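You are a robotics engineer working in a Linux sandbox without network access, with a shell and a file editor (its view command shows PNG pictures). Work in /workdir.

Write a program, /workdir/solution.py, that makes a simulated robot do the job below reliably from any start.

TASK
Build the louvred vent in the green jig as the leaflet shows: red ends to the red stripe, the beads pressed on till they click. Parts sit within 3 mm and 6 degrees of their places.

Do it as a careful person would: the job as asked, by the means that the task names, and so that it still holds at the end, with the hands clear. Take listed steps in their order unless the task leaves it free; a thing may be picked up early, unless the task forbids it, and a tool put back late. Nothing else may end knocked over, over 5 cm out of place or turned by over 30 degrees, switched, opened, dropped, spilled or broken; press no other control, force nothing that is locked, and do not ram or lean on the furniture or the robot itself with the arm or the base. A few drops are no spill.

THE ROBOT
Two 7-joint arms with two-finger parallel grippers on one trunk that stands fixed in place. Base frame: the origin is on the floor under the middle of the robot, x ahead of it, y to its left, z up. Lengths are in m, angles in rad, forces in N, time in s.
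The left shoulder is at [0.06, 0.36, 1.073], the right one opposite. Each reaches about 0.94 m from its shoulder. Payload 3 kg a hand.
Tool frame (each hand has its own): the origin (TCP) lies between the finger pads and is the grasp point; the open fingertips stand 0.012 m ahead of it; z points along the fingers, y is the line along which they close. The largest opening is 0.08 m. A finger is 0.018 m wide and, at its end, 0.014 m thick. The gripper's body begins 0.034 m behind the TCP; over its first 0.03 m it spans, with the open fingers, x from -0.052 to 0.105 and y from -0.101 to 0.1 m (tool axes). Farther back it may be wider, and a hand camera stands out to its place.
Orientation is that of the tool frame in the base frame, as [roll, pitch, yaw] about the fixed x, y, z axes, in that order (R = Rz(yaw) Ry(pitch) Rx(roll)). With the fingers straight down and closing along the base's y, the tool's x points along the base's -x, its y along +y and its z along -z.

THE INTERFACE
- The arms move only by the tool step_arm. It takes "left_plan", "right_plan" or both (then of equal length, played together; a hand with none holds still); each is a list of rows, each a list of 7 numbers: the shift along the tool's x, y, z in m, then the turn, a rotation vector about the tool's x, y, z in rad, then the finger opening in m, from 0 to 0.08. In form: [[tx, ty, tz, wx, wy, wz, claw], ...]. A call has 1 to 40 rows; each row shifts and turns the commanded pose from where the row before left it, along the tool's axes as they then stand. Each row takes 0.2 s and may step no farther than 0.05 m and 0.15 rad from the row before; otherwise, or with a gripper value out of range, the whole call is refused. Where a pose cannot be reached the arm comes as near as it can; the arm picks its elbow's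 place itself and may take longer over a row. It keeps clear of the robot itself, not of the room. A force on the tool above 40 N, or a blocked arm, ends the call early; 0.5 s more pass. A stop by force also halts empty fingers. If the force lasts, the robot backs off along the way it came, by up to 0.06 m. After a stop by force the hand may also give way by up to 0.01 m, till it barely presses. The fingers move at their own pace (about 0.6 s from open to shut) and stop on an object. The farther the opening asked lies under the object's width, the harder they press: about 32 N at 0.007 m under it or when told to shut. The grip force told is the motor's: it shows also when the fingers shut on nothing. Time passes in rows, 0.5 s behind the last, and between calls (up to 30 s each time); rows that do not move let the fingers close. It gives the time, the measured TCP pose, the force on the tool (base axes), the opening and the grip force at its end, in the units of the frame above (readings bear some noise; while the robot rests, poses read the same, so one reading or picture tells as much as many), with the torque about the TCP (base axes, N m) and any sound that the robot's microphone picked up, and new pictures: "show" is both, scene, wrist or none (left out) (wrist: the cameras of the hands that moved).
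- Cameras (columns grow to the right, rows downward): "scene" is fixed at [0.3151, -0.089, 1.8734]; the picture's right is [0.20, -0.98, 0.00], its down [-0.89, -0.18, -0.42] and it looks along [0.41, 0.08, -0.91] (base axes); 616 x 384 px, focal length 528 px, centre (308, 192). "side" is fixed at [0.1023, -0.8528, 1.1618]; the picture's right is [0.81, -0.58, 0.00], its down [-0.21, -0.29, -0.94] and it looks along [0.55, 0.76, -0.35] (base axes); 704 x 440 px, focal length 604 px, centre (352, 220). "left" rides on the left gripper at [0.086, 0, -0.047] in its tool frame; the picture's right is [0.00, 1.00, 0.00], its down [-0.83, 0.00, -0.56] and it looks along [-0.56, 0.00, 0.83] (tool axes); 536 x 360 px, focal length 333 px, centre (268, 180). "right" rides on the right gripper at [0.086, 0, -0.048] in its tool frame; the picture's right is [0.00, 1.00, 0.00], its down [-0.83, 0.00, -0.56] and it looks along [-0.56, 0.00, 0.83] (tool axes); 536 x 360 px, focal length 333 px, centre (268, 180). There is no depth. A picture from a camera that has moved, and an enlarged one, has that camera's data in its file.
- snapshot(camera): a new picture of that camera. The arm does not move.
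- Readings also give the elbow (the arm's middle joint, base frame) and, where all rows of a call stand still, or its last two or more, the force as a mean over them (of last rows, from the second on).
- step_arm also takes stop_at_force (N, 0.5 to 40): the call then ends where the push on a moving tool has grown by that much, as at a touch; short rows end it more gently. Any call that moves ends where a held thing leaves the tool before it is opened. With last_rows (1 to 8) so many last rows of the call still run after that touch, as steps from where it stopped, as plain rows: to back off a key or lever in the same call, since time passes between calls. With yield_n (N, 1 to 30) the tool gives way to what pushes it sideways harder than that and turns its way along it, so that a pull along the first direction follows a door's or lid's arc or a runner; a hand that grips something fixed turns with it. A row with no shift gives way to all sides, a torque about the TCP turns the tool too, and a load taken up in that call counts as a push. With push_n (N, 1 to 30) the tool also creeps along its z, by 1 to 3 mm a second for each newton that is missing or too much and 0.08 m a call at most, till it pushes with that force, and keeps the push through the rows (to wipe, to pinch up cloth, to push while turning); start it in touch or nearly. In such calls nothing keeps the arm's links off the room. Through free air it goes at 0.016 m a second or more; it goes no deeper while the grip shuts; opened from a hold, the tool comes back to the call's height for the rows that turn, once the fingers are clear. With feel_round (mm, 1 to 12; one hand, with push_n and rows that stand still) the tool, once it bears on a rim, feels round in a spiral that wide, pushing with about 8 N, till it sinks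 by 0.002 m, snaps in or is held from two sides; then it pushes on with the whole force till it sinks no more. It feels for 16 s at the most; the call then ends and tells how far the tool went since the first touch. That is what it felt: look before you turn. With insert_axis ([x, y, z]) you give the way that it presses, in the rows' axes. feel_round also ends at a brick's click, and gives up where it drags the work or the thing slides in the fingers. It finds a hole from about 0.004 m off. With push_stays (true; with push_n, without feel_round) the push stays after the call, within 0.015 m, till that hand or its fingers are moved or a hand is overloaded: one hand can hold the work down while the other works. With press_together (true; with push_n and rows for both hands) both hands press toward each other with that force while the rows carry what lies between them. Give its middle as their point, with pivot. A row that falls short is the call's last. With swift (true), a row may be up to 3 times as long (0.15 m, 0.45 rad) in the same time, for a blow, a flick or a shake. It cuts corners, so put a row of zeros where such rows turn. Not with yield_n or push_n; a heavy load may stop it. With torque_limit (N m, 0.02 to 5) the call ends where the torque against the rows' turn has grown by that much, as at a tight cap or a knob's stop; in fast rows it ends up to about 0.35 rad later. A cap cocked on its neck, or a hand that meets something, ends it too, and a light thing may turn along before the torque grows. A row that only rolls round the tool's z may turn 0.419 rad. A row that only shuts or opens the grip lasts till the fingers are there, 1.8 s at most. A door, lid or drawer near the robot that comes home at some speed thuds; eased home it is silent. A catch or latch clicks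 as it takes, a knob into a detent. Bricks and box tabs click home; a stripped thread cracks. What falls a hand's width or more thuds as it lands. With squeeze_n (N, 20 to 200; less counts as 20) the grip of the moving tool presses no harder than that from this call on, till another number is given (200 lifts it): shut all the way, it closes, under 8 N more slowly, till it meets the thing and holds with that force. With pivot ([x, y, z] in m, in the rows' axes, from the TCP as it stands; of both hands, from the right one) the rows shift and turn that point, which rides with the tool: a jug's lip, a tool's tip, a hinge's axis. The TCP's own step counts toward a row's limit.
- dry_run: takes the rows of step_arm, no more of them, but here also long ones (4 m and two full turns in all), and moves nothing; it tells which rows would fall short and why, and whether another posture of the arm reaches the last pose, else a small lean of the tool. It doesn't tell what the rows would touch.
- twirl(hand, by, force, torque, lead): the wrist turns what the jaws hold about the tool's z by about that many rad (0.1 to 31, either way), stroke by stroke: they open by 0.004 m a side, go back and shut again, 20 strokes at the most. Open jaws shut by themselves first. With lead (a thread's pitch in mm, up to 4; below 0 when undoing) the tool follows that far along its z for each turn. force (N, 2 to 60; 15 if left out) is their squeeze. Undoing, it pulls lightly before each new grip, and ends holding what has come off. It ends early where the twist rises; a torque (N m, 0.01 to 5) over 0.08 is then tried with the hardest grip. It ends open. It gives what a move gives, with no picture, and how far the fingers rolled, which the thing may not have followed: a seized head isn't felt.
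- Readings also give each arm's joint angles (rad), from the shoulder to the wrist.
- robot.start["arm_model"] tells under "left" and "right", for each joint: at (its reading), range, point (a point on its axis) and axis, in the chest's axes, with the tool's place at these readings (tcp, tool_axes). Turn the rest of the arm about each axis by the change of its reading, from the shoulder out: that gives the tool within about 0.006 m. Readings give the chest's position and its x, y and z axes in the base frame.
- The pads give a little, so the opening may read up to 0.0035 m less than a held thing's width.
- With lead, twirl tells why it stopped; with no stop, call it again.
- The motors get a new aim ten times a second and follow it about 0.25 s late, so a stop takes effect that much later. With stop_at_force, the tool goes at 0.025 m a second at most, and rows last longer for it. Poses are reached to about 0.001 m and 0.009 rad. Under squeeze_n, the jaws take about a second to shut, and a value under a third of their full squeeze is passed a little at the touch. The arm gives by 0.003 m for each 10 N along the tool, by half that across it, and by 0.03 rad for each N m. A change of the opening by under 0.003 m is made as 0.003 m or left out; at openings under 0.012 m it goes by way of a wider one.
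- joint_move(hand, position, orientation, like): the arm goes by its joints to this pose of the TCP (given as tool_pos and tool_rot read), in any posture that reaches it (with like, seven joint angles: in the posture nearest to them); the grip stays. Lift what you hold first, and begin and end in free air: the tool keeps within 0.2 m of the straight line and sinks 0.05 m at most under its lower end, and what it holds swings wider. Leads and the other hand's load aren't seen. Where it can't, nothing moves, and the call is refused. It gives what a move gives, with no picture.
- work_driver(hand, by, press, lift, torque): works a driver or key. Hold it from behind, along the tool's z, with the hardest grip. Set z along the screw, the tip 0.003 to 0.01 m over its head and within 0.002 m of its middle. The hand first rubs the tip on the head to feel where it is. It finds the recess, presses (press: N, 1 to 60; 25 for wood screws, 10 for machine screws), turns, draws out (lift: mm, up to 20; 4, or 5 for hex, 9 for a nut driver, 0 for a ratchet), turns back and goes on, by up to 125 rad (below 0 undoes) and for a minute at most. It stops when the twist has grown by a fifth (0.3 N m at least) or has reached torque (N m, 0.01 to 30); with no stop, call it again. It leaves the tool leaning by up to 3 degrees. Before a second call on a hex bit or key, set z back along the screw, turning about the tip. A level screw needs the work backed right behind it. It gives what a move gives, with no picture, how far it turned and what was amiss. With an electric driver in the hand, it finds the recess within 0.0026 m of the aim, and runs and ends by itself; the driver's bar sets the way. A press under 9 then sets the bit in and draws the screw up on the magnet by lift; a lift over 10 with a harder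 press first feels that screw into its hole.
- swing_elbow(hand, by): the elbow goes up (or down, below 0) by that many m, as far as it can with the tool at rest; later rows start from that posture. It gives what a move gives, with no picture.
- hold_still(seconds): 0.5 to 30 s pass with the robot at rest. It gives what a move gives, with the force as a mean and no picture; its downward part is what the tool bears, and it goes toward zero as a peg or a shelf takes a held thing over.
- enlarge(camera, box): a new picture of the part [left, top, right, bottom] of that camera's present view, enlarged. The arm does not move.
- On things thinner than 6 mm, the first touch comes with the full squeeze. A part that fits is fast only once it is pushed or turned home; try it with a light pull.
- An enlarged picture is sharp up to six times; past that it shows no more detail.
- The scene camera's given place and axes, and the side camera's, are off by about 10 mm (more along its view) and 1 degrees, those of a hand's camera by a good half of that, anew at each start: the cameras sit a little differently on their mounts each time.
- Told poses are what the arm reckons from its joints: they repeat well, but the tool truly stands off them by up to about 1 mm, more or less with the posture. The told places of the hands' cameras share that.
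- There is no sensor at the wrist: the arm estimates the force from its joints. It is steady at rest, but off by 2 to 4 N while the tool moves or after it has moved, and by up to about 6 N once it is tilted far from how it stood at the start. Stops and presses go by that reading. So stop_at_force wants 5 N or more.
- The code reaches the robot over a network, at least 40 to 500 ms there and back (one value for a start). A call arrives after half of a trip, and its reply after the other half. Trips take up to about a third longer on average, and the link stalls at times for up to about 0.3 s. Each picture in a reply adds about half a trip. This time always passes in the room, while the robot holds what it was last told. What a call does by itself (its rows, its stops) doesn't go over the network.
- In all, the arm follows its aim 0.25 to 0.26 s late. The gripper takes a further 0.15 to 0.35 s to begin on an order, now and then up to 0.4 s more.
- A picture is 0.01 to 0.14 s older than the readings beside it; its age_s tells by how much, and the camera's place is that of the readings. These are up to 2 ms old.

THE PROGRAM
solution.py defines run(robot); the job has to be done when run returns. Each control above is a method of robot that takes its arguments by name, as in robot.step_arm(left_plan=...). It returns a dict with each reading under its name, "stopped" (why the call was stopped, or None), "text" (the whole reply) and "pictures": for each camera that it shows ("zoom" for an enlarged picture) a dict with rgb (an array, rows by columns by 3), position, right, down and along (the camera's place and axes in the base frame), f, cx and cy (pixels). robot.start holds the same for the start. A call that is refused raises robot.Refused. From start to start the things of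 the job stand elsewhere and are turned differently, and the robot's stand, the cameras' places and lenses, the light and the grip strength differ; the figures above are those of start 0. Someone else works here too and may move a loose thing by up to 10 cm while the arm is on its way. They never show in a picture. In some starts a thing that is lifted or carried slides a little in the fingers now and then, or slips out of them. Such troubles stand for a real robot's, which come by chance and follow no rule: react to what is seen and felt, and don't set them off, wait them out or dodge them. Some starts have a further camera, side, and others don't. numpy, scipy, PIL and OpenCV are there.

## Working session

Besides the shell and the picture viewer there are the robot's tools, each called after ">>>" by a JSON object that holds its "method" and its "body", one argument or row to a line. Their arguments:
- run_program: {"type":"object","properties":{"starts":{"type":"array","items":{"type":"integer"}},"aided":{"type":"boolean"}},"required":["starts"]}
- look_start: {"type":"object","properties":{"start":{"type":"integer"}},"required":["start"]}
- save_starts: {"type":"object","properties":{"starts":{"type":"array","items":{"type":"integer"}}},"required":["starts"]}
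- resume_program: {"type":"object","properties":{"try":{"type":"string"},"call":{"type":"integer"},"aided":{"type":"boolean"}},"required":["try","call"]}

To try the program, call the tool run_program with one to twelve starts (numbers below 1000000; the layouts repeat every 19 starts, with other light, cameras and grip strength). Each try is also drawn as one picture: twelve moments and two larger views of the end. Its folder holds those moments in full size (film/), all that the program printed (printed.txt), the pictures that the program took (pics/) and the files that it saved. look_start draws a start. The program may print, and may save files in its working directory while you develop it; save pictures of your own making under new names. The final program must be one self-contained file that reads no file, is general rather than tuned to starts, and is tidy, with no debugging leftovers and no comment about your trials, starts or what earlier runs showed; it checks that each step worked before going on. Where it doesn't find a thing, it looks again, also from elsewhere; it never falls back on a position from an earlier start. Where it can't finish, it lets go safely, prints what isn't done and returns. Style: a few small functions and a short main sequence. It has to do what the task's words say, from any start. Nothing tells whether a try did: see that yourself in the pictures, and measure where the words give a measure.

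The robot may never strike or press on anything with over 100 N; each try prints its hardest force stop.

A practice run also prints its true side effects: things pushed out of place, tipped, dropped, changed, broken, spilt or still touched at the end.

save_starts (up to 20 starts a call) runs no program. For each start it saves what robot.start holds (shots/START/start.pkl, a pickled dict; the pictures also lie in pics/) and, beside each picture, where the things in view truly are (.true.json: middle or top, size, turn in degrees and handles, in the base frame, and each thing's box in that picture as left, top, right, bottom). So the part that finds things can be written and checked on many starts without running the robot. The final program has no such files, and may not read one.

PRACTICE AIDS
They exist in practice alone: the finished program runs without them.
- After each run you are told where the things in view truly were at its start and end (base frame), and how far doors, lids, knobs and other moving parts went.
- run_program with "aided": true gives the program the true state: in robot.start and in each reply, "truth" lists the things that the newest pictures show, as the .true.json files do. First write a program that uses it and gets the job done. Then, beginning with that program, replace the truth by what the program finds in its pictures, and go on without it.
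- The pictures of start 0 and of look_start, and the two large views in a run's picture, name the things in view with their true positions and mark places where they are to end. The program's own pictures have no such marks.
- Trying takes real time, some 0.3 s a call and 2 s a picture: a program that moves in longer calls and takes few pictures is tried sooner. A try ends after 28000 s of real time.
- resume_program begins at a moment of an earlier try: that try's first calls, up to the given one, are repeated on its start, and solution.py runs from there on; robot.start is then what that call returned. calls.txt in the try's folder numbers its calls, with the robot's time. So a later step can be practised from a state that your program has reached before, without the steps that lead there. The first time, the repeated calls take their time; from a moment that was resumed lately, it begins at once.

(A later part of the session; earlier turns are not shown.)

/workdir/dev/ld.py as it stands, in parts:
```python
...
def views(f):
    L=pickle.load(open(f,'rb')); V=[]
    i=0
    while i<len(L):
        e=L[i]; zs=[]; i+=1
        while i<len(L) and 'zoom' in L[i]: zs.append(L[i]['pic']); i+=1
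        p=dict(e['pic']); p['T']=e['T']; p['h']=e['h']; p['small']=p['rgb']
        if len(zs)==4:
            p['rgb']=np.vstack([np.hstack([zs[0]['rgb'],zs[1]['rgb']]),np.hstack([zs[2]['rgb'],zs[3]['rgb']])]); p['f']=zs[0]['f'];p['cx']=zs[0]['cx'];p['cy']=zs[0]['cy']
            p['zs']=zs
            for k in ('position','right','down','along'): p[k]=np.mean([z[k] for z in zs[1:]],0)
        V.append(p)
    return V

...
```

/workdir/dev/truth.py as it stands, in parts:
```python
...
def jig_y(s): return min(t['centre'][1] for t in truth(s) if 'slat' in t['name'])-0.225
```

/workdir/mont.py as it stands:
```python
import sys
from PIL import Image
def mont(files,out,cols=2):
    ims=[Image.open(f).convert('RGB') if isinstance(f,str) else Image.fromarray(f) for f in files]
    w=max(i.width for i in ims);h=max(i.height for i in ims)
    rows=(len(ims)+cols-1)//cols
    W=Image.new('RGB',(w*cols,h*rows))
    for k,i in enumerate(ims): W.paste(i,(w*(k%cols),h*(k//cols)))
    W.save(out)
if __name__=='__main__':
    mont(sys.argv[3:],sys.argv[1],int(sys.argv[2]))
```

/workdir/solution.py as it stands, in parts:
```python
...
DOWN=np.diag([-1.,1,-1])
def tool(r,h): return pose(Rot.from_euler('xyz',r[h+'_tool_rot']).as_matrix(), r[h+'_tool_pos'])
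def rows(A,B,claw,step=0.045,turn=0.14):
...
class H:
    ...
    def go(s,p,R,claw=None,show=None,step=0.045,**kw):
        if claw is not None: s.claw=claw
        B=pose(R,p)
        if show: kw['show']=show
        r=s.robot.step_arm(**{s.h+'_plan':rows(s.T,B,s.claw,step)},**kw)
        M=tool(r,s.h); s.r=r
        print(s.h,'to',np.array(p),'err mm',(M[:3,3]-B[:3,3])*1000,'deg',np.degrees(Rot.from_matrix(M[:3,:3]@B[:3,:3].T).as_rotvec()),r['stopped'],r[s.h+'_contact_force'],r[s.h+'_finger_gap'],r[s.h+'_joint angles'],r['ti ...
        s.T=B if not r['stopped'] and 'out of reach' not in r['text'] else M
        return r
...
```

```bash
cd /workdir; mkdir -p src; cat > src/a_geometry.py <<'E'
"""Builds the louvred vent in the green jig: stiles, end rails, slats, beads.

Lengths are in metres, angles in degrees unless they are part of a six-vector, poses are 4 x 4 matrices.
A part's frame has x along its length, y through its sides and z up; the jig's x points away from the stripe.
"""
import itertools

import cv2
import numpy as np
from numpy.linalg import inv, norm
from scipy.spatial.transform import Rotation


class Trouble(Exception):
    """A step did not work."""


# ---------------------------------------------------------------- poses

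def nudge(vector):
    """The pose (or poses) of a six-vector: a shift and a rotation vector."""
    vector = np.asarray(vector, float)
    pose = np.tile(np.eye(4), vector.shape[:-1] + (1, 1))
    pose[..., :3, :3] = Rotation.from_rotvec(vector[..., 3:]).as_matrix()
    pose[..., :3, 3] = vector[..., :3]
    return pose


def between(a, b):
    """The six-vector that leads from pose a to pose b, in a's axes."""
    step = inv(a) @ b
    return np.r_[step[:3, 3], Rotation.from_matrix(step[:3, :3]).as_rotvec()]


def shift(x=0.0, y=0.0, z=0.0):
    return nudge([x, y, z, 0, 0, 0])


def turn(axis, degrees):
    return nudge(np.eye(6)[3 + "xyz".index(axis)] * np.radians(degrees))


def frame(x, y, z, origin):
    pose = shift(*origin)
    pose[:3, :3] = Rotation.from_matrix(np.column_stack([x, y, z])).as_matrix()
    return pose


def apply(pose, points):
    """Points (n x 3) carried by one pose or by each of many."""
    return points @ np.swapaxes(pose[..., :3, :3], -1, -2) + pose[..., None, :3, 3]


def unit(vector):
    return vector / norm(vector)


def heading(pose):
    return np.degrees(np.arctan2(pose[1, 0], pose[0, 0]))


def wrap(degrees):
    return (degrees + 180) % 360 - 180


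DOWN = turn("y", 180)


# ---------------------------------------------------------------- the parts

SLANT = 40.0                                    # of the grooves, from the vertical
GROOVES = 0.0356 * (np.arange(6) - 2.5)         # where a slat's middle lies along the stile
DADO, DOWEL, STILE_Y = 0.134, 0.1, 0.0885


def outline(*corners):
    return list(zip(corners, corners[1:] + corners[:1]))


def rectangle(x0, x1, y0, y1, z):
    return outline((x0, y0, z), (x1, y0, z), (x1, y1, z), (x0, y1, z))


def ring(x, y, z, radius):
    return outline(*[(x + radius * np.cos(a), y + radius * np.sin(a), z) for a in np.arange(8) * np.pi / 4])


def box_edges(x, y, z):
    posts = [((a, b, -z), (a, b, z)) for a in (-x, x) for b in (-y, y)]
    return rectangle(-x, x, -y, y, z) + rectangle(-x, x, -y, y, -z) + posts


def cut_up(lines, longest=0.02):
    """Lines as short pieces (n x 2 x 3)."""
    pieces = []
    for a, b in np.array(lines, float).reshape(-1, 2, 3):
        points = np.linspace(a, b, int(norm(b - a) / longest) + 2)
        pieces += zip(points, points[1:])
    return np.array(pieces).reshape(-1, 2, 3)


class Shape:
    """A box with marks on it. `knobs` are further boxes (middle, half size) that stand out of it."""

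    def __init__(self, name, size, colour, marks=(), knobs=()):
        self.name, self.colour, self.half = name, colour, np.array(size) / 2
        self.edges = cut_up(box_edges(*self.half))
        self.pieces = np.concatenate([self.edges, cut_up(marks)])
        self.boxes = [((0, 0, 0), self.half), *knobs]


def stile_shape(name, inward):
    """A stile whose grooves face the given side; its red end is at -x."""
    face, floor, top, slope = 0.011 * inward, 0.003 * inward, 0.025, np.tan(np.radians(SLANT))
    marks = [((-0.143, -0.011, top), (-0.143, 0.011, top))]
    mouths = [(x + 0.02 * slope, 0.0057) for x in GROOVES] + [(-DADO, 0.0087), (DADO, 0.0087)]
    for x, half in mouths:
        marks += [((x - half, floor, top), (x + half, floor, top))]
        marks += [((x + s, face, top), (x + s, floor, top)) for s in (-half, half)]
    for x, side in itertools.product(GROOVES, (-0.0045, 0.0045)):
        marks += [((x + side - 0.02 * slope, face, -0.015), (x + side + 0.016 * slope, face, 0.021))]
    for x, side in itertools.product((-DADO, DADO), (-0.0087, 0.0087)):
        marks += [((x + side, face, -top), (x + side, face, top))]
    dowels = [((x, -0.004 * inward, 0.0295), (0.003, 0.003, 0.0045)) for x in (-DOWEL, DOWEL)]
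    return Shape(name, (0.3, 0.022, 0.05), "wood", marks, dowels)


def jig_shape():
    marks = rectangle(-0.151, 0.151, -0.1, 0.1, 0.008) + rectangle(-0.121, 0.121, -0.076, 0.076, 0.008)
    marks += rectangle(-0.165, -0.154, -0.1, 0.1, 0.0085)
    for x, y in itertools.product((-0.1, 0.1), (-0.05, 0.05)):
        marks += ring(x, y, 0.0084, 0.0037)
    return Shape("jig", (0.335, 0.233, 0.016), "green", marks)


JIG = jig_shape()
NEAR_STILE, FAR_STILE = stile_shape("near stile", 1), stile_shape("far stile", -1)
RAIL = Shape("end rail", (0.169, 0.016, 0.05), "wood")
SLAT = Shape("slat", (0.167, 0.006, 0.047), "white")
BEAD = Shape("bead", (0.3, 0.032, 0.013), "wood", ring(-DOWEL, 0, 0.0065, 0.0035) + ring(DOWEL, 0, 0.0065, 0.0035))


class Thing:
    """A part, or the jig, at its present pose."""

    def __init__(self, shape, pose):
        self.shape, self.pose, self.built_in = shape, pose, False

    def boxes(self):
        return [(self.pose @ shift(*middle), half) for middle, half in self.shape.boxes]


def in_boxes(points, boxes):
    """Points in the frame of each box, and the boxes' half sizes."""
    poses, halves = (np.array(column) for column in zip(*boxes))
    return apply(inv(poses), points), halves[:, None]


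def clearance(points, boxes):
    """The least distance of any point from any box; below zero inside."""
    local, halves = in_boxes(points, boxes)
    outside = np.abs(local) - halves
    return (norm(np.maximum(outside, 0), axis=2) + np.minimum(outside.max(axis=2), 0)).min()


def hidden(eye, points, boxes):
    """Which points lie behind one of the boxes."""
    local, halves = in_boxes(np.vstack([eye, points]), boxes)
    start, halves = local[:, :1], halves - 0.0003
    way = local[:, 1:] - start + 1e-12
    a, b = (-halves - start) / way, (halves - start) / way
    enter, leave = np.minimum(a, b).max(axis=2), np.maximum(a, b).min(axis=2)
    return ((enter < leave) & (enter < 1) & (enter > 0)).any(axis=0)

E
cat > src/b_vision.py <<'E'

# ---------------------------------------------------------------- pictures

CONTRAST = np.array([[0.33, 0.33, 0.33], [1.5, -1.5, 0], [0, 0.7, -0.7]], np.float32)   # light and two hues
STEADY = np.array([0.0007] * 3 + [0.002] * 3)       # how far a hand's camera may be from its told pose


def ramp(value, low, high):
    return np.clip((value - low) / (high - low), 0, 1)


class Camera:
    """What is learnt about a camera: its offset on the mount, and the table's hue in its pictures."""

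    def __init__(self):
        self.mount, self.table_hue = np.zeros(6), None


class View:
    """A picture and where it was taken. `blockers` are the robot's boxes at that time."""

    def __init__(self, picture, camera, blockers):
        self.camera, self.blockers, self.offset = camera, blockers, np.zeros(6)
        self.told = frame(*(picture[key] for key in ("right", "down", "along", "position")))
        self.f, self.centre = picture["f"], np.array([picture["cx"], picture["cy"]]) - 0.5
        rgb = picture["rgb"].astype(np.float32)
        self.size = np.array(rgb.shape[1::-1])
        self.tones = cv2.GaussianBlur(rgb, (0, 0), 0.5) @ CONTRAST.T
        self.hue = -np.diff(np.log(cv2.GaussianBlur(rgb, (0, 0), 0.8) + 4), axis=2)
        self.maps = {}

    @property
    def pose(self):
        return self.told @ nudge(self.camera.mount + self.offset)

    def project(self, points):
        local = (points - self.pose[:3, 3]) @ self.pose[:3, :3]
        return self.centre + self.f * local[..., :2] / np.maximum(local[..., 2:], 1e-3)

    def rays(self, pixels):
        return np.c_[(pixels - self.centre) / self.f, np.ones(len(pixels))] @ self.pose[:3, :3].T

    def inside(self, pixels, border=0):
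        return ((pixels >= border) & (pixels <= self.size - 1 - border)).all(axis=-1)

    def sample(self, image, pixels):
        column, row = np.clip(np.rint(pixels), 0, self.size - 1).astype(int).T
        return np.swapaxes(image[row, column], 0, 1) if pixels.ndim == 3 else image[row, column]

    def colour(self, name):
        """For each pixel, how well it matches a colour."""
        a, b = np.moveaxis(self.hue - self.camera.table_hue, 2, 0)
        return {"wood": ramp(a, 0.14, 0.28), "green": ramp(-a, 0.15, 0.27), "red": ramp(a - b, 0.45, 0.7),
                "white": ramp(-a - b, 0.08, 0.22) * ramp(a, -0.32, -0.22)}[name]

    def evidence(self, name):
        """For each pixel: whether it is in plain view, its match with a colour, and the edge tensor there."""
        if name not in self.maps:
            light = cv2.GaussianBlur(self.tones[..., :1], (0, 0), 3)[..., None] + 25
            du, dv = (cv2.Sobel(self.tones, -1, *way) / (8 * light) for way in ((1, 0), (0, 1)))
            tensor = np.dstack([(p * q).sum(axis=2) for p, q in ((du, du), (du, dv), (dv, dv))])
            plain = np.ones(self.size[::-1], np.uint8)
            for pose, half in self.blockers:
                corners = apply(inv(self.pose) @ pose, cut_up(box_edges(*half)).reshape(-1, 3))
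                corners = corners[corners[:, 2] > 0.02]
                if len(corners):
                    pixels = self.centre + self.f * corners[:, :2] / corners[:, 2:]
                    cv2.fillConvexPoly(plain, cv2.convexHull(pixels.astype(np.int32)), 0)
            plain[[0, -1]] = plain[:, [0, -1]] = 0
            self.maps[name] = np.dstack([plain, self.colour(name), cv2.GaussianBlur(tensor, (0, 0), 1.2)])
        return self.maps[name]


# ---------------------------------------------------------------- fitting shapes to pictures

def likeness(shape, poses, views):
    """For each pose, from 0 to 1: the shape's colour lies inside it and edges lie along its own."""
    ends, inner = shape.edges.reshape(-1, 3), shape.edges.mean(axis=1) * (1 - 0.0015 / shape.half)
    total, count = np.zeros(len(poses)), np.zeros(len(poses))
    for view in views:
        evidence = view.evidence(shape.colour)
        pixels = view.project(apply(poses, ends))
        along = pixels[:, 1::2] - pixels[:, ::2]
        u, v = np.moveaxis(along / (norm(along, axis=2, keepdims=True) + 1e-6), 2, 0)
        plain, _, uu, uv, vv = np.moveaxis(view.sample(evidence, pixels[:, ::2] + along / 2), 2, 0)
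        across = np.sqrt(np.maximum(uu * v * v - 2 * uv * u * v + vv * u * u, 0))
        colour = view.sample(evidence[..., 1], view.project(apply(poses, inner)))
        total += (plain * colour * (0.5 + 0.5 * np.tanh(across / 0.06))).sum(axis=1)
        count += plain.sum(axis=1)
    return total / (count + 0.1 * len(inner))


def slack(thing, normal, metres, degrees, firm=(0.0005, 0.15)):
    """How far a thing may be from its pose when it can slide and turn in the plane with this normal."""
    bound = np.abs(normal @ thing.pose[:3, :3]) > 0.7
    return np.r_[np.where(bound, firm[0], metres), np.radians(np.where(bound, degrees, firm[1]))]


def search(thing, views, spread):
    """Moves a thing to the pose nearby that looks most like it."""
    random = np.random.default_rng(0)
    for scale, count in ((1, 1500), (0.4, 500), (0.15, 300), (0.06, 300)):
        steps = np.vstack([np.zeros(6), random.normal(size=(count, 6)) * spread * scale])
        poses = thing.pose @ nudge(steps)
        thing.pose = poses[likeness(thing.shape, poses, views).argmax()]


def seen_edges(view, thing, boxes, reach):
    """The thing's pieces in plain view: index, normal in the picture, offset of the edge found there, its weight."""
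    points = apply(thing.pose, thing.shape.pieces.reshape(-1, 3)).reshape(-1, 2, 3)
    points = np.stack([0.8 * points[:, 0] + 0.2 * points[:, 1], 0.2 * points[:, 0] + 0.8 * points[:, 1]], axis=1)
    pixels = view.project(points)
    covered = hidden(view.pose[:3, 3], points.reshape(-1, 3), boxes).reshape(-1, 2).any(axis=1)
    length = norm(pixels[:, 1] - pixels[:, 0], axis=1)
    index = np.flatnonzero(view.inside(pixels, 4).all(axis=1) & ~covered & (length > 1.2))
    if not len(index):
        return index, np.zeros((0, 2)), np.zeros(0), np.zeros(0)
    pixels, length = pixels[index], length[index]
    along = (pixels[:, 1] - pixels[:, 0]) / length[:, None]
    normal = along[:, ::-1] * (1, -1)
    offsets = np.arange(-reach - 1, reach + 1.1, 0.5)
    grid = np.linspace(pixels[:, 0], pixels[:, 1], 9, axis=1)[:, :, None] + offsets[:, None] * normal[:, None, None]
    grid = grid.reshape(len(index), -1, 2).astype(np.float32)
    profile = cv2.remap(view.tones, grid, None, cv2.INTER_CUBIC, borderMode=cv2.BORDER_REPLICATE)
    profile = profile.reshape(len(index), 9, -1, 3).mean(axis=1)
    slope = norm(profile[:, 2:] - profile[:, :-2], axis=2) / (profile[..., 0].mean(axis=1, keepdims=True) + 25)
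    before, here, after, offsets = slope[:, :-2], slope[:, 1:-1], slope[:, 2:], offsets[2:-2]
    peaks = here * (here >= before) * (here > after)
    best = (np.arange(len(index)), (np.sqrt(peaks) * np.exp(-(offsets / reach) ** 2)).argmax(axis=1))
    bend = np.minimum(before[best] - 2 * here[best] + after[best], -1e-6)
    found = offsets[best[1]] + np.clip(0.25 * (before[best] - after[best]) / bend, -0.25, 0.25)
    apart = pixels.mean(axis=1)[:, None] - pixels.mean(axis=1)
    beside = (np.abs((apart * normal).sum(axis=2)) < 3) & (np.abs((apart * along).sum(axis=2)) < 0.8 * length)
    crowded = (beside & (np.abs(normal @ normal.T) > 0.9)).sum(axis=0) > 1
    return index, normal, found, ramp(peaks[best], 0.012, 0.05) * np.where(crowded, 0.3, 1)


def edge_equations(view, thing, boxes, reach):
    """The offsets of a thing's edges, their weights, and how they change with the thing's and the camera's pose."""
    index, normal, found, weight = seen_edges(view, thing, boxes, reach)
    middles, relative = thing.shape.pieces[index].mean(axis=1), inv(view.pose) @ thing.pose
    local = apply(relative, middles)
    depth = local[:, 2:]
    by_point = view.f / depth * np.c_[normal, -(normal * local[:, :2]).sum(axis=1, keepdims=True) / depth]
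    own = by_point @ relative[:3, :3]
    noise = np.hypot(0.25 * reach, 0.0003 * view.f / depth[:, 0])
    weight = weight / (noise ** 2 * (1 + (found / noise) ** 2))
    return found, weight, np.c_[own, np.cross(middles, own)], -np.c_[by_point, np.cross(local, by_point)]


def fit(views, free, known=(), others=(), wobble=STEADY, mount=1e-7, reaches=(6, 5, 4, 3, 2, 2, 2)):
    """Lays edges onto the pictures by moving the `free` things (thing: slack), the views and the cameras' mounts.

    The edges of `known` things count but stay where they are; `others` only hide what is behind them.
    """
    cameras = list(dict.fromkeys(view.camera for view in views))
    columns = {item: slice(6 * i, 6 * i + 6) for i, item in enumerate([*free, *views, *cameras])}
    spreads = [*free.values()] + [wobble] * len(views) + [mount] * len(cameras)
    stiffness = 1 / np.concatenate([np.ones(6) * spread for spread in spreads]) ** 2
    state = np.concatenate([np.zeros(6 * len(free)), *(view.offset for view in views), np.zeros(6 * len(cameras))])
    for reach in reaches:
        matrix, pull = np.diag(stiffness), -stiffness * state
        boxes = [box for thing in {*free, *known, *others} for box in thing.boxes()]
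        for view, thing in itertools.product(views, [*free, *(thing for thing in known if thing not in free)]):
            found, weight, by_thing, by_camera = edge_equations(view, thing, boxes + view.blockers, reach)
            rows = np.zeros((len(found), len(state)))
            rows[:, columns[view]] = rows[:, columns[view.camera]] = by_camera
            if thing in free:
                rows[:, columns[thing]] = by_thing
            matrix += rows.T @ (rows * weight[:, None])
            pull += rows.T @ (found * weight)
        change = np.linalg.solve(matrix, pull)
        state += change
        for thing in free:
            thing.pose = thing.pose @ nudge(change[columns[thing]])
        for view in views:
            view.offset = view.offset + change[columns[view]]
        for camera in cameras:
            camera.mount = camera.mount + change[columns[camera]]


def support(thing, views, others=(), marks=False):
    """The share of a thing's visible edges (or marks) that the pictures bear out."""
    boxes, met, count = [box for each in {thing, *others} for box in each.boxes()], 0, 0
    for view in views:
        index, _, found, weight = seen_edges(view, thing, boxes + view.blockers, 3)
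        chosen = (index >= len(thing.shape.edges)) == marks
        met, count = met + ((np.abs(found) < 1.2) & (weight > 0.2))[chosen].sum(), count + chosen.sum()
    return met / (count + 4)


def spot_jig(view):
    """The jig's rough pose: a green rectangle of its proportions with red at one end. None if there is none."""
    a, b = np.moveaxis(view.hue, 2, 0)
    red = a - b > 0.55
    mask = cv2.morphologyEx(((b - a > 0.24) | red).astype(np.uint8), cv2.MORPH_CLOSE, np.ones((3, 3)))
    mask = cv2.morphologyEx(mask, cv2.MORPH_OPEN, np.ones((5, 5)))

    def level(pixels):
        rays = view.rays(pixels)
        return (rays[:, :2] / np.maximum(-rays[:, 2:], 0.05)).astype(np.float32)

    for contour in sorted(cv2.findContours(mask, cv2.RETR_EXTERNAL, cv2.CHAIN_APPROX_NONE)[0], key=len, reverse=True):
        stripe = np.argwhere(red & (cv2.drawContours(0 * mask, [contour], 0, 1, -1) > 0))[:, ::-1]
        border = level(contour[:, 0])
        middle, sides, angle = cv2.minAreaRect(border)
        if len(stripe) < 12 or min(sides) == 0 or cv2.contourArea(border) < 0.8 * np.prod(sides):
            continue
        if abs(min(sides) / max(sides) - JIG.half[1] / JIG.half[0]) < 0.08:
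            depth = np.sqrt(4 * JIG.half[0] * JIG.half[1] / np.prod(sides))
            pose = shift(*view.pose[:3, 3] + depth * np.r_[middle, -1]) @ turn("z", angle + 90 * (sides[0] < sides[1]))
            return pose @ turn("z", 180 * ((np.median(level(stripe), axis=0) - middle) @ pose[:2, 0] > 0))
    return None

E
cat > t.py <<'E'
exec(open('src/a_geometry.py').read()+open('src/b_vision.py').read())
import pickle,time
from dev.truth import *
np.set_printoptions(precision=4,suppress=True,linewidth=200)
for s in range(19):
    P=pickle.load(open(f'shots/{s}/start.pkl','rb'))['pictures']
    o=[]
    for c in ('scene','left','right'):
        p=spot_jig(View(P[c],Camera(),[]))
        o.append(None if p is None else (p[:3,3].round(3).tolist(),round(heading(p))))
    print(s,round(jig_y(s),2),o)
E
python3 t.py
```

```text
0 0.05 [([0.68, 0.038, 0.767], -90), None, None]
1 0.0 [None, None, ([0.697, -0.002, 0.74], -90)]
2 -0.15 [([0.704, -0.178, 0.74], -89), None, ([0.696, -0.171, 0.755], -90)]
3 -0.05 [([0.706, -0.036, 0.741], -90), None, ([0.688, -0.069, 0.752], 90)]
4 -0.1 [None, None, ([0.705, -0.103, 0.744], -90)]
5 -0.05 [None, None, ([0.708, -0.056, 0.753], -89)]
6 -0.15 [None, None, ([0.719, -0.158, 0.741], -90)]
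7 -0.05 [None, None, ([0.707, -0.06, 0.744], -90)]
8 0.0 [([0.694, -0.011, 0.753], -90), None, ([0.694, -0.0, 0.741], -90)]
9 0.0 [None, None, ([0.712, 0.0, 0.741], -90)]
10 -0.05 [None, None, None]
11 -0.05 [([0.713, -0.055, 0.741], -91), None, ([0.697, -0.048, 0.738], -90)]
12 -0.05 [None, None, ([0.706, -0.054, 0.743], -90)]
13 -0.05 [([0.691, -0.073, 0.761], -90), None, ([0.703, -0.055, 0.744], -90)]
14 0.0 [None, None, ([0.707, -0.006, 0.738], -89)]
15 -0.15 [None, None, ([0.706, -0.148, 0.737], -90)]
16 0.0 [([0.716, 0.008, 0.743], -90), None, ([0.698, -0.004, 0.741], -90)]
17 0.05 [([0.704, 0.061, 0.761], -89), None, ([0.703, 0.046, 0.74], -90)]
18 0.05 [([0.736, 0.044, 0.748], -91), None, ([0.701, 0.049, 0.741], -90)]
```

```bash
cd /workdir; cat > src/c_motion.py <<'E'

# ---------------------------------------------------------------- the hands

WIDE = 0.08
FULL_STRETCH = 0.714        # from the shoulder to the wrist, with the elbow still a little bent
LENS = shift(0.086, 0, -0.047) @ turn("y", -34.2)       # z is the hand camera's line of sight
BODY = [((-0.021, 0.021), (-0.094, 0.094), (-0.11, -0.034)), ((-0.023, 0.023), (-0.101, 0.101), (-0.11, -0.044)),
        ((-0.052, -0.02), (-0.018, 0.018), (-0.086, -0.047)), ((0.07, 0.108), (-0.015, 0.015), (-0.086, -0.046)),
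        ((-0.055, 0.055), (-0.055, 0.055), (-0.3, -0.11))]
FINGER = [(0.009, 0.0145, (-0.006, 0.012)), (0.0105, 0.02, (-0.014, -0.006)), (0.0105, 0.026, (-0.034, -0.014))]


def hand_boxes(pose, opening, body=True):
    fingers = [((-wide, wide), (side * opening / 2, side * (opening / 2 + thick)), span)
               for wide, thick, span in FINGER for side in (-1, 1)]
    return [(pose @ shift(*limits.mean(axis=1)), np.ptp(limits, axis=1) / 2)
            for limits in np.array(fingers + BODY * body)]


def skin(boxes, spacing=0.006):
    """Points along the edges of boxes."""
    return np.vstack([apply(pose, cut_up(box_edges(*half), spacing)[:, 0]) for pose, half in boxes])


def viewing(target, distance, yaw, lean):
    """The tool pose whose camera looks at a point; with lean 34 it looks straight down."""
    return shift(*target) @ turn("z", yaw) @ turn("y", lean) @ DOWN @ turn("y", -34.2) @ shift(z=-distance) @ inv(LENS)


class Hand:
    def __init__(self, cell, name):
        self.cell, self.name, self.side = cell, name, 1 if name == "left" else -1
        start = cell.robot.start
        self.shoulder = np.add(start["chest position"], start["arm_model"][name]["point"][0])
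        self.camera, self.aim, self.opening = Camera(), self.pose, WIDE
        self.load, self.grip = None, None

    def reading(self, key):
        return np.array(self.cell.reply[f"{self.name}_{key}"])

    @property
    def pose(self):
        pose = shift(*self.reading("tool_pos"))
        pose[:3, :3] = Rotation.from_euler("xyz", self.reading("tool_rot")).as_matrix()
        return pose

    def boxes(self, body=True):
        return hand_boxes(self.pose, self.reading("finger_gap"), body)

    def wrist(self, pose):
        """The stretch of the arm at a tool pose, and how far the last joint is from the middle of its range."""
        x, y, z = apply(inv(pose), self.shoulder[None])[0]
        return np.hypot(np.hypot(x, y) - 0.088, z + 0.207), wrap(np.degrees(np.arctan2(y, x)) + 45 * self.side)

    def reaches(self, pose):
        stretch, twist = self.wrist(pose)
        return stretch <= FULL_STRETCH and abs(twist) < 155

    def drawn_in(self, pose, stretch=FULL_STRETCH + 0.003):
        """The pose, moved towards the shoulder till the arm reaches it."""
        while self.wrist(pose)[0] > stretch:
            pose = shift(*0.003 * unit(self.shoulder[:2] - pose[:2, 3])) @ pose
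        return pose

    def path(self, start, end, pace):
        """Poses along a straight line, turning the way that the wrist allows."""
        def split(pose):
            axis = np.cross((0, 0, -1), pose[:3, 2])
            tilt = np.r_[0, 0, 0, axis / (norm(axis) + 1e-12) * np.arccos(np.clip(-pose[2, 2], -1, 1))]
            yaw = heading(nudge(-tilt) @ pose @ DOWN)
            away = pose[:2, 3] - self.shoulder[:2]
            expected = np.degrees(np.arctan2(away[1], away[0])) + self.wrist(pose)[1] - 45 * self.side
            return np.r_[pose[:3, 3], tilt[3:], np.radians(expected + wrap(yaw - expected))]

        a, b = split(start), split(end)
        count = int(max(norm((b - a)[:3]) / pace, norm((b - a)[3:]) / min(0.12, 8 * pace))) + 1
        return [self.drawn_in(shift(*v[:3]) @ nudge([0, 0, 0, *v[3:6]]) @ turn("z", np.degrees(v[6])) @ DOWN)
                for v in np.linspace(a, b, count + 1)[1:]]

    def play(self, *targets, opening=None, pace=0.04, rest=0, **options):
        """Goes through the targets. Tells whether something stopped the hand."""
        self.opening = self.opening if opening is None else opening
        poses = [self.aim]
        for target in targets:
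            poses += self.path(poses[-1], target, pace)
        rows = [[*between(a, b).tolist(), float(self.opening)] for a, b in zip(poses, poses[1:] + poses[-1:] * rest)]
        for first in range(0, len(rows), 40):
            reply = self.cell.call("step_arm", **{f"{self.name}_plan": rows[first:first + 40]}, **options)
            if reply["stopped"] or "out of reach" in reply["text"]:
                self.aim = self.pose
                return True
        self.aim = poses[-1]
        return False

    def move(self, *targets, **options):
        """Goes through free air to the last target and comes to rest there."""
        for _ in range(3):
            self.play(*targets, rest=2, **options)
            if self.cell.reply["stopped"]:
                raise Trouble(f"the {self.name} hand was stopped: {self.cell.reply['stopped']}")
            error = between(self.pose, self.drawn_in(targets[-1]))
            if np.abs(error[:3]).max() < 0.0012 and np.abs(error[3:]).max() < 0.009:
                return
            self.aim, targets = self.pose, targets[-1:]
        if norm(error[:3]) > 0.003 or norm(error[3:]) > 0.03:
            raise Trouble(f"the {self.name} hand falls short")

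    def travel(self, target, **options):
        """Goes to the target above everything on the table."""
        def raised(pose):
            boxes = hand_boxes(pose, self.opening)
            if self.load:
                boxes += [(pose @ self.grip, self.load.shape.half)]
            return shift(z=max(0, self.cell.table + 0.09 - skin(boxes, 1)[:, 2].min())) @ pose

        across = [raised(pose) for pose in [self.aim] + self.path(self.aim, target, 0.1)]
        height = max(pose[2, 3] for pose in across[1:])
        ends = [shift(z=height - pose[2, 3]) @ pose if pose[2, 3] < height else pose for pose in (self.aim, target)]
        self.move(*ends, target, **options)

    def park(self):
        self.travel(shift(0.38, 0.34 * self.side, self.cell.table + 0.28) @ DOWN)

    def look(self, points=None):
        """A picture from this hand, enlarged to the given points."""
        blockers = self.boxes(body=False) + self.cell.other(self).boxes()
        return self.cell.picture(self.name, self.camera, blockers, self.pose @ LENS @ turn("z", 90), points)


class Cell:
    """The robot and what it knows of the table."""

    def __init__(self, robot):
        self.robot, self.reply = robot, robot.start
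        self.hands = self.left, self.right = Hand(self, "left"), Hand(self, "right")
        self.jig, self.parts, self.overhead = None, [], Camera()
        self.table = min(hand.pose[2, 3] for hand in self.hands) - 0.25

    def other(self, hand):
        return self.right if hand is self.left else self.left

    def things(self, but=None):
        return [thing for thing in [self.jig, *self.parts] if thing is not but]

    def call(self, control, **arguments):
        self.reply = getattr(self.robot, control)(**arguments)
        for hand in self.hands:
            if hand.load:
                hand.load.pose = hand.pose @ hand.grip
        return self.reply

    def picture(self, name, camera, blockers, pose=None, points=None):
        whole = self.robot.start["pictures"][name]
        size = np.array(whole["rgb"].shape[1::-1])
        if points is not None:
            local = apply(inv(pose @ nudge(camera.mount)), points)
            pixels = np.clip(size / 2 + whole["f"] * local[:, :2] / np.maximum(local[:, 2:], 0.01), 0, size)
            half = size * np.clip((np.ptp(pixels, axis=0) / size).max() / 2 + 0.03, 0.15, 0.5)
            middle = np.clip((pixels.min(axis=0) + pixels.max(axis=0)) / 2, half, size - half)
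            if half[0] < 0.45 * size[0]:
                box = np.r_[middle - half, middle + half].round().astype(int).tolist()
                return View(self.robot.enlarge(camera=name, box=box)["pictures"]["zoom"], camera, blockers)
        return View(self.robot.snapshot(camera=name)["pictures"][name], camera, blockers)

E
cat > src/d_finding.py <<'E'

# ---------------------------------------------------------------- finding things

UP = np.array([0.0, 0.0, 1.0])
LOOSE = np.array([0.03] * 3 + [0.05] * 3)


def learn_hue(view, jig):
    """Takes the table's hue from round the jig."""
    points = cut_up(rectangle(-0.2, 0.2, -0.15, 0.15, -0.008), 0.005)[:, 0]
    pixels = view.project(apply(jig.pose, points))
    view.camera.table_hue = np.median(view.sample(view.hue, pixels[view.inside(pixels)]), axis=0)


def red_end_back(thing, views, spot):
    """Turns a thing round if its red spot is at the other end."""
    points = apply(thing.pose, np.array([spot, np.multiply(spot, (-1, -1, 1))]))
    redness = np.zeros(2)
    for view in views:
        pixels = view.project(points)
        redness += view.inside(pixels) * (view.sample(cv2.blur(view.colour("red"), (3, 3)), pixels) - 0.3)
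    if redness[1] > redness[0]:
        thing.pose = thing.pose @ turn("z", 180)


def find_jig(cell):
    """Spots the jig from above, or else from the hands."""
    for hand in cell.hands:
        hand.park()
    pose = spot_jig(cell.picture("scene", cell.overhead, []))
    for ahead, hand in itertools.product((0.5, 0.62), cell.hands):
        if pose is None:
            hand.travel(shift(ahead, 0.1 * hand.side, cell.table + 0.38) @ DOWN)
            pose = spot_jig(hand.look())
            hand.park()
    if pose is None:
        raise Trouble("the jig is not in sight")
    cell.jig, cell.table = Thing(JIG, pose @ shift(z=-0.008)), pose[2, 3] - 0.016


def calibrate(cell, hand):
    """Looks at the jig from all round, to learn its pose and how the camera sits on the hand."""
    jig, views = cell.jig, []
    for yaw, lean, distance in ((0, 10, 0.36), (35, -5, 0.3), (-10, -25, 0.3), (-70, 25, 0.3), (-90, -25, 0.3),
                                (-135, 0, 0.3)):
        hand.travel(hand.drawn_in(viewing(jig.pose[:3, 3], distance, yaw * hand.side, lean), 0.7))
        view = hand.look()
        if not views:
            learn_hue(view, jig)
        seen = Thing(JIG, jig.pose)
        search(seen, [view], slack(seen, UP, 0.01, 1.5, (0.005, 0.2)) * (1 if views else 2))
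        fit([view], {seen: LOOSE}, wobble=1e-7)
        if support(seen, [view]) > 0.4:
            view.offset = between(view.pose, jig.pose @ inv(seen.pose) @ view.pose)
            views.append(view)
            fit(views, {jig: slack(jig, UP, 0.03, 3, (0.03, 0.01))}, mount=[0.008] * 3 + [0.012] * 3, reaches=(3, 2, 2))
            red_end_back(jig, views, (-0.1595, 0, 0.008))
    if len(views) < 4:
        raise Trouble(f"the {hand.name} camera does not see the jig well")
    cell.table = jig.pose[2, 3] - JIG.half[2]
    return views


def survey(cell, hand, shifted=0.0):
    """Pictures of this hand's half of the table."""
    views = []
    for aside, yaw in ((0.12, -15), (0.42, 0)):
        target = cell.jig.pose[:3, 3] + (0.06 + shifted, aside * hand.side, 0)
        hand.travel(hand.drawn_in(viewing(target, 0.42, yaw * hand.side, 15), 0.7))
        views.append(hand.look())
    hand.park()
    return views

E
cat > dev/tail.py <<'E'

# ======== dev
import pickle, time, sys
np.set_printoptions(precision=4,suppress=True,linewidth=200)
_vi=View.__init__
def _vinit(self,picture,camera,blockers):
    _vi(self,picture,camera,blockers); self.rgb=picture['rgb']; self.picture=picture
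View.__init__=_vinit
def overlay(view,things,others=(),scale=2):
    im=cv2.resize(view.rgb,None,fx=scale,fy=scale,interpolation=cv2.INTER_CUBIC)
    boxes=[b for t in {*things,*others} for b in t.boxes()]+view.blockers
    for t in things:
        idx,n,f,w=seen_edges(view,t,boxes,3)
        px=view.project(apply(t.pose,t.shape.pieces[idx].reshape(-1,3)).reshape(-1,2,3))
        for p,ff,ww in zip(px,f,w):
            a=p[0]*0.75+p[1]*0.25;b=p[0]*0.25+p[1]*0.75
            c=(0,255,255) if abs(ff)<1.0 and ww>0.2 else (255,0,255) if ww>0.2 else (60,60,255)
            cv2.line(im,tuple((((a+.5)*scale-.5)*16).astype(int).tolist()),tuple((((b+.5)*scale-.5)*16).astype(int).tolist()),c,1,cv2.LINE_AA,4)
    return im
def pack(v): return dict(picture=v.picture,mount=v.camera.mount,hue=v.camera.table_hue,blockers=v.blockers,offset=v.offset,cam=id(v.camera))
def unpack(ds):
    cams={};out=[]
    for d in ds:
        c=cams.setdefault(d['cam'],Camera()); c.mount=d['mount'];c.table_hue=d['hue']
        v=View(d['picture'],c,d['blockers']); v.offset=d['offset']; out.append(v)
    return out
def fmt(T):
    e=Rotation.from_matrix(T[:3,:3]).as_euler('xyz',degrees=True)
    return '[%.1f %.1f %.1f | %.2f %.2f %.2f]'%(*T[:3,3]*1000,*e)
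def f6(v): return '[%.2f %.2f %.2f | %.2f %.2f %.2f]'%(*v[:3]*1000,*np.degrees(v[3:]))
E
cat src/[a-d]*.py dev/tail.py > solution.py; cat >> solution.py <<'E'
def run(robot):
    cell=Cell(robot); out={}
    find_jig(cell); print('jig',fmt(cell.jig.pose))
    for hand in cell.hands:
        V=calibrate(cell,hand); print(hand.name,len(V),fmt(cell.jig.pose),f6(hand.camera.mount),hand.camera.table_hue.round(2))
        S=survey(cell,hand)
        out[hand.name]=dict(cal=[pack(v) for v in V],sur=[pack(v) for v in S],jig=cell.jig.pose)
    pickle.dump(out,open('survey.pkl','wb'))
E
```

```text
(no output)
```

>>> {"method": "run_program", "body": {
  "starts": [0,2]
}}

```text
start 0: the program ran to its end; ended at 73 s after 38 calls; force stops 0; side effects: none; picture: runs/007_start0/film.png
truly, at the start (base frame, m): near stile middle [0.811, -0.19, 0.751], turned -170.0 degrees; far stile middle [0.755, -0.275, 0.751], turned 1.0 degrees; end rail middle [0.906, 0.091, 0.747], turned 36.0 degrees; end rail middle [0.81, 0.398, 0.747], turned -30.0 degrees; louvre slat middle [0.655, 0.455, 0.751], turned -90.0 degrees; louvre slat middle [0.655, 0.419, 0.751], turned -90.0 degrees; louvre slat middle [0.655, 0.383, 0.751], turned -90.0 degrees; louvre slat middle [0.655, 0.347, 0.751], turned -90.0 degrees; louvre slat middle [0.655, 0.311, 0.751], turned -90.0 degrees; louvre slat middle [0.655, 0.275, 0.751], turned -90.0 degrees; face bead middle [0.72, -0.322, 0.728], turned 0.0 degrees; face bead middle [0.788, -0.459, 0.728], turned 36.0 degrees
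truly, at the end (base frame, m): near stile middle [0.811, -0.19, 0.751], turned -170.0 degrees; far stile middle [0.755, -0.275, 0.751], turned 1.0 degrees; end rail middle [0.906, 0.091, 0.747], turned 36.0 degrees; end rail middle [0.81, 0.398, 0.747], turned -30.0 degrees; louvre slat middle [0.655, 0.455, 0.751], turned -90.0 degrees; louvre slat middle [0.655, 0.419, 0.751], turned -90.0 degrees; louvre slat middle [0.655, 0.383, 0.751], turned -90.0 degrees; louvre slat middle [0.655, 0.347, 0.751], turned -90.0 degrees; louvre slat middle [0.655, 0.311, 0.751], turned -90.0 degrees; louvre slat middle [0.655, 0.275, 0.751], turned -90.0 degrees; face bead middle [0.72, -0.322, 0.728], turned 0.0 degrees; face bead middle [0.788, -0.459, 0.728], turned 36.0 degrees
jig [680.0 37.7 760.2 | 0.00 0.00 -89.41]
left 5 [642.0 0.2 749.2 | 0.00 0.00 90.12] [-14.63 -1.93 17.73 | -0.83 -0.56 -1.19] [0.14 0.32]
right 5 [655.0 -28.9 734.2 | 0.00 0.00 92.75] [-17.41 14.86 30.61 | -1.02 1.21 -2.39] [0.08 0.24]

start 2: the program ran to its end; ended at 78 s after 37 calls; force stops 0; side effects: none; picture: runs/007_start2/film.png
truly, at the start (base frame, m): near stile middle [0.824, -0.358, 0.751], turned -9.0 degrees; far stile middle [0.79, -0.443, 0.751], turned -2.0 degrees; end rail middle [0.787, 0.251, 0.747], turned -3.0 degrees; end rail middle [0.843, 0.037, 0.747], turned 178.0 degrees; louvre slat middle [0.655, 0.255, 0.751], turned -90.0 degrees; louvre slat middle [0.655, 0.219, 0.751], turned -90.0 degrees; louvre slat middle [0.655, 0.183, 0.751], turned -90.0 degrees; louvre slat middle [0.655, 0.147, 0.751], turned -90.0 degrees; louvre slat middle [0.655, 0.111, 0.751], turned -90.0 degrees; louvre slat middle [0.655, 0.075, 0.751],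 turned -90.0 degrees; face bead middle [0.73, -0.517, 0.728], turned -9.0 degrees; face bead middle [0.696, -0.648, 0.728], turned 177.0 degrees
truly, at the end (base frame, m): near stile middle [0.824, -0.358, 0.751], turned -9.0 degrees; far stile middle [0.79, -0.443, 0.751], turned -2.0 degrees; end rail middle [0.787, 0.251, 0.747], turned -3.0 degrees; end rail middle [0.843, 0.037, 0.747], turned 178.0 degrees; louvre slat middle [0.655, 0.255, 0.751], turned -90.0 degrees; louvre slat middle [0.655, 0.219, 0.751], turned -90.0 degrees; louvre slat middle [0.655, 0.183, 0.751], turned -90.0 degrees; louvre slat middle [0.655, 0.147, 0.751], turned -90.0 degrees; louvre slat middle [0.655, 0.111, 0.751], turned -90.0 degrees; louvre slat middle [0.655, 0.075, 0.751], turned -90.0 degrees; face bead middle [0.73, -0.517, 0.728], turned -9.0 degrees; face bead middle [0.696, -0.648, 0.728], turned 177.0 degrees
jig [703.9 -178.0 726.6 | 0.00 0.00 -89.31]
left 6 [705.1 -154.2 724.9 | -0.00 0.00 -90.08] [7.47 -1.11 -15.38 | 1.31 -0.88 0.17] [0.29 0.34]
right 6 [708.0 -145.3 736.6 | 0.01 -0.00 -90.16] [0.37 -0.85 -53.60 | 0.55 -0.23 0.09] [0.18 0.32]
```

```bash
cd /workdir; cat > dev/env.py <<'E'
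import glob,json,sys
sys.path.insert(0,'/workdir')
exec(''.join(open(f).read() for f in sorted(glob.glob('/workdir/src/*.py')))+open('/workdir/dev/tail.py').read())
from PIL import Image
from mont import mont
from dev.truth import *
def load_pic(f):
    d=json.load(open(f[:-4]+'.json')); d['rgb']=np.array(Image.open(f).convert('RGB')); return d
def own_fingers(p,g=0.08):
    T=frame(*(p[k] for k in ("right","down","along","position")))@inv(LENS@turn('z',90))
    return hand_boxes(T,g,False)
E
cat > t.py <<'E'
exec(open('dev/env.py').read())
fs=sorted(glob.glob('runs/007_start2/pics/*_right.png'))[1:7]
cam=Camera(); jig=Thing(JIG,shift(.705,-.16,.728)@turn('z',-90)); ims=[]
for f in fs:
    p=load_pic(f); v=View(p,cam,own_fingers(p))
    if cam.table_hue is None: learn_hue(v,jig)
    seen=Thing(JIG,jig.pose); t=time.time()
    search(seen,[v],slack(seen,UP,0.01,1.5,(0.005,0.2))); a=fmt(seen.pose); t1=time.time()
    fit([v],{seen:LOOSE},wobble=1e-7); print(a,fmt(seen.pose),support(seen,[v]),support(seen,[v],marks=True),t1-t,time.time()-t1)
    ims.append(overlay(v,[seen],scale=1))
mont(ims,'pics/a.png',3)
E
python3 t.py
```

```text
[718.6 -155.8 710.9 | -0.03 -0.06 -90.11] [718.3 -153.3 713.5 | 0.52 -0.06 -89.88] 0.5555555555555556 0.5769230769230769 0.1008298397064209 0.037470340728759766
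[718.9 -165.3 719.3 | 0.12 0.25 -90.16] [719.4 -165.3 720.0 | 2.01 0.60 -89.37] 0.5909090909090909 0.5174825174825175 0.08007526397705078 0.033891916275024414
[724.5 -151.8 723.1 | -0.04 0.00 -89.67] [719.9 -149.2 725.5 | -1.11 -0.74 -90.67] 0.7534246575342466 0.5277777777777778 0.07739734649658203 0.03599834442138672
[709.8 -159.9 722.3 | 0.39 -0.00 -90.07] [710.0 -159.1 722.9 | 0.20 -0.03 -89.90] 0.8409090909090909 0.5140845070422535 0.07899117469787598 0.028549671173095703
[716.6 -153.4 720.2 | 0.25 -0.23 -89.89] [715.8 -149.0 718.5 | 0.94 0.40 -89.99] 0.75 0.3108108108108108 0.07616400718688965 0.03170633316040039
[703.7 -146.5 724.0 | 0.27 0.27 -89.65] [703.5 -145.2 725.8 | 0.28 0.07 -89.89] 0.8461538461538461 0.8851351351351351 0.07867217063903809 0.0355377197265625
```

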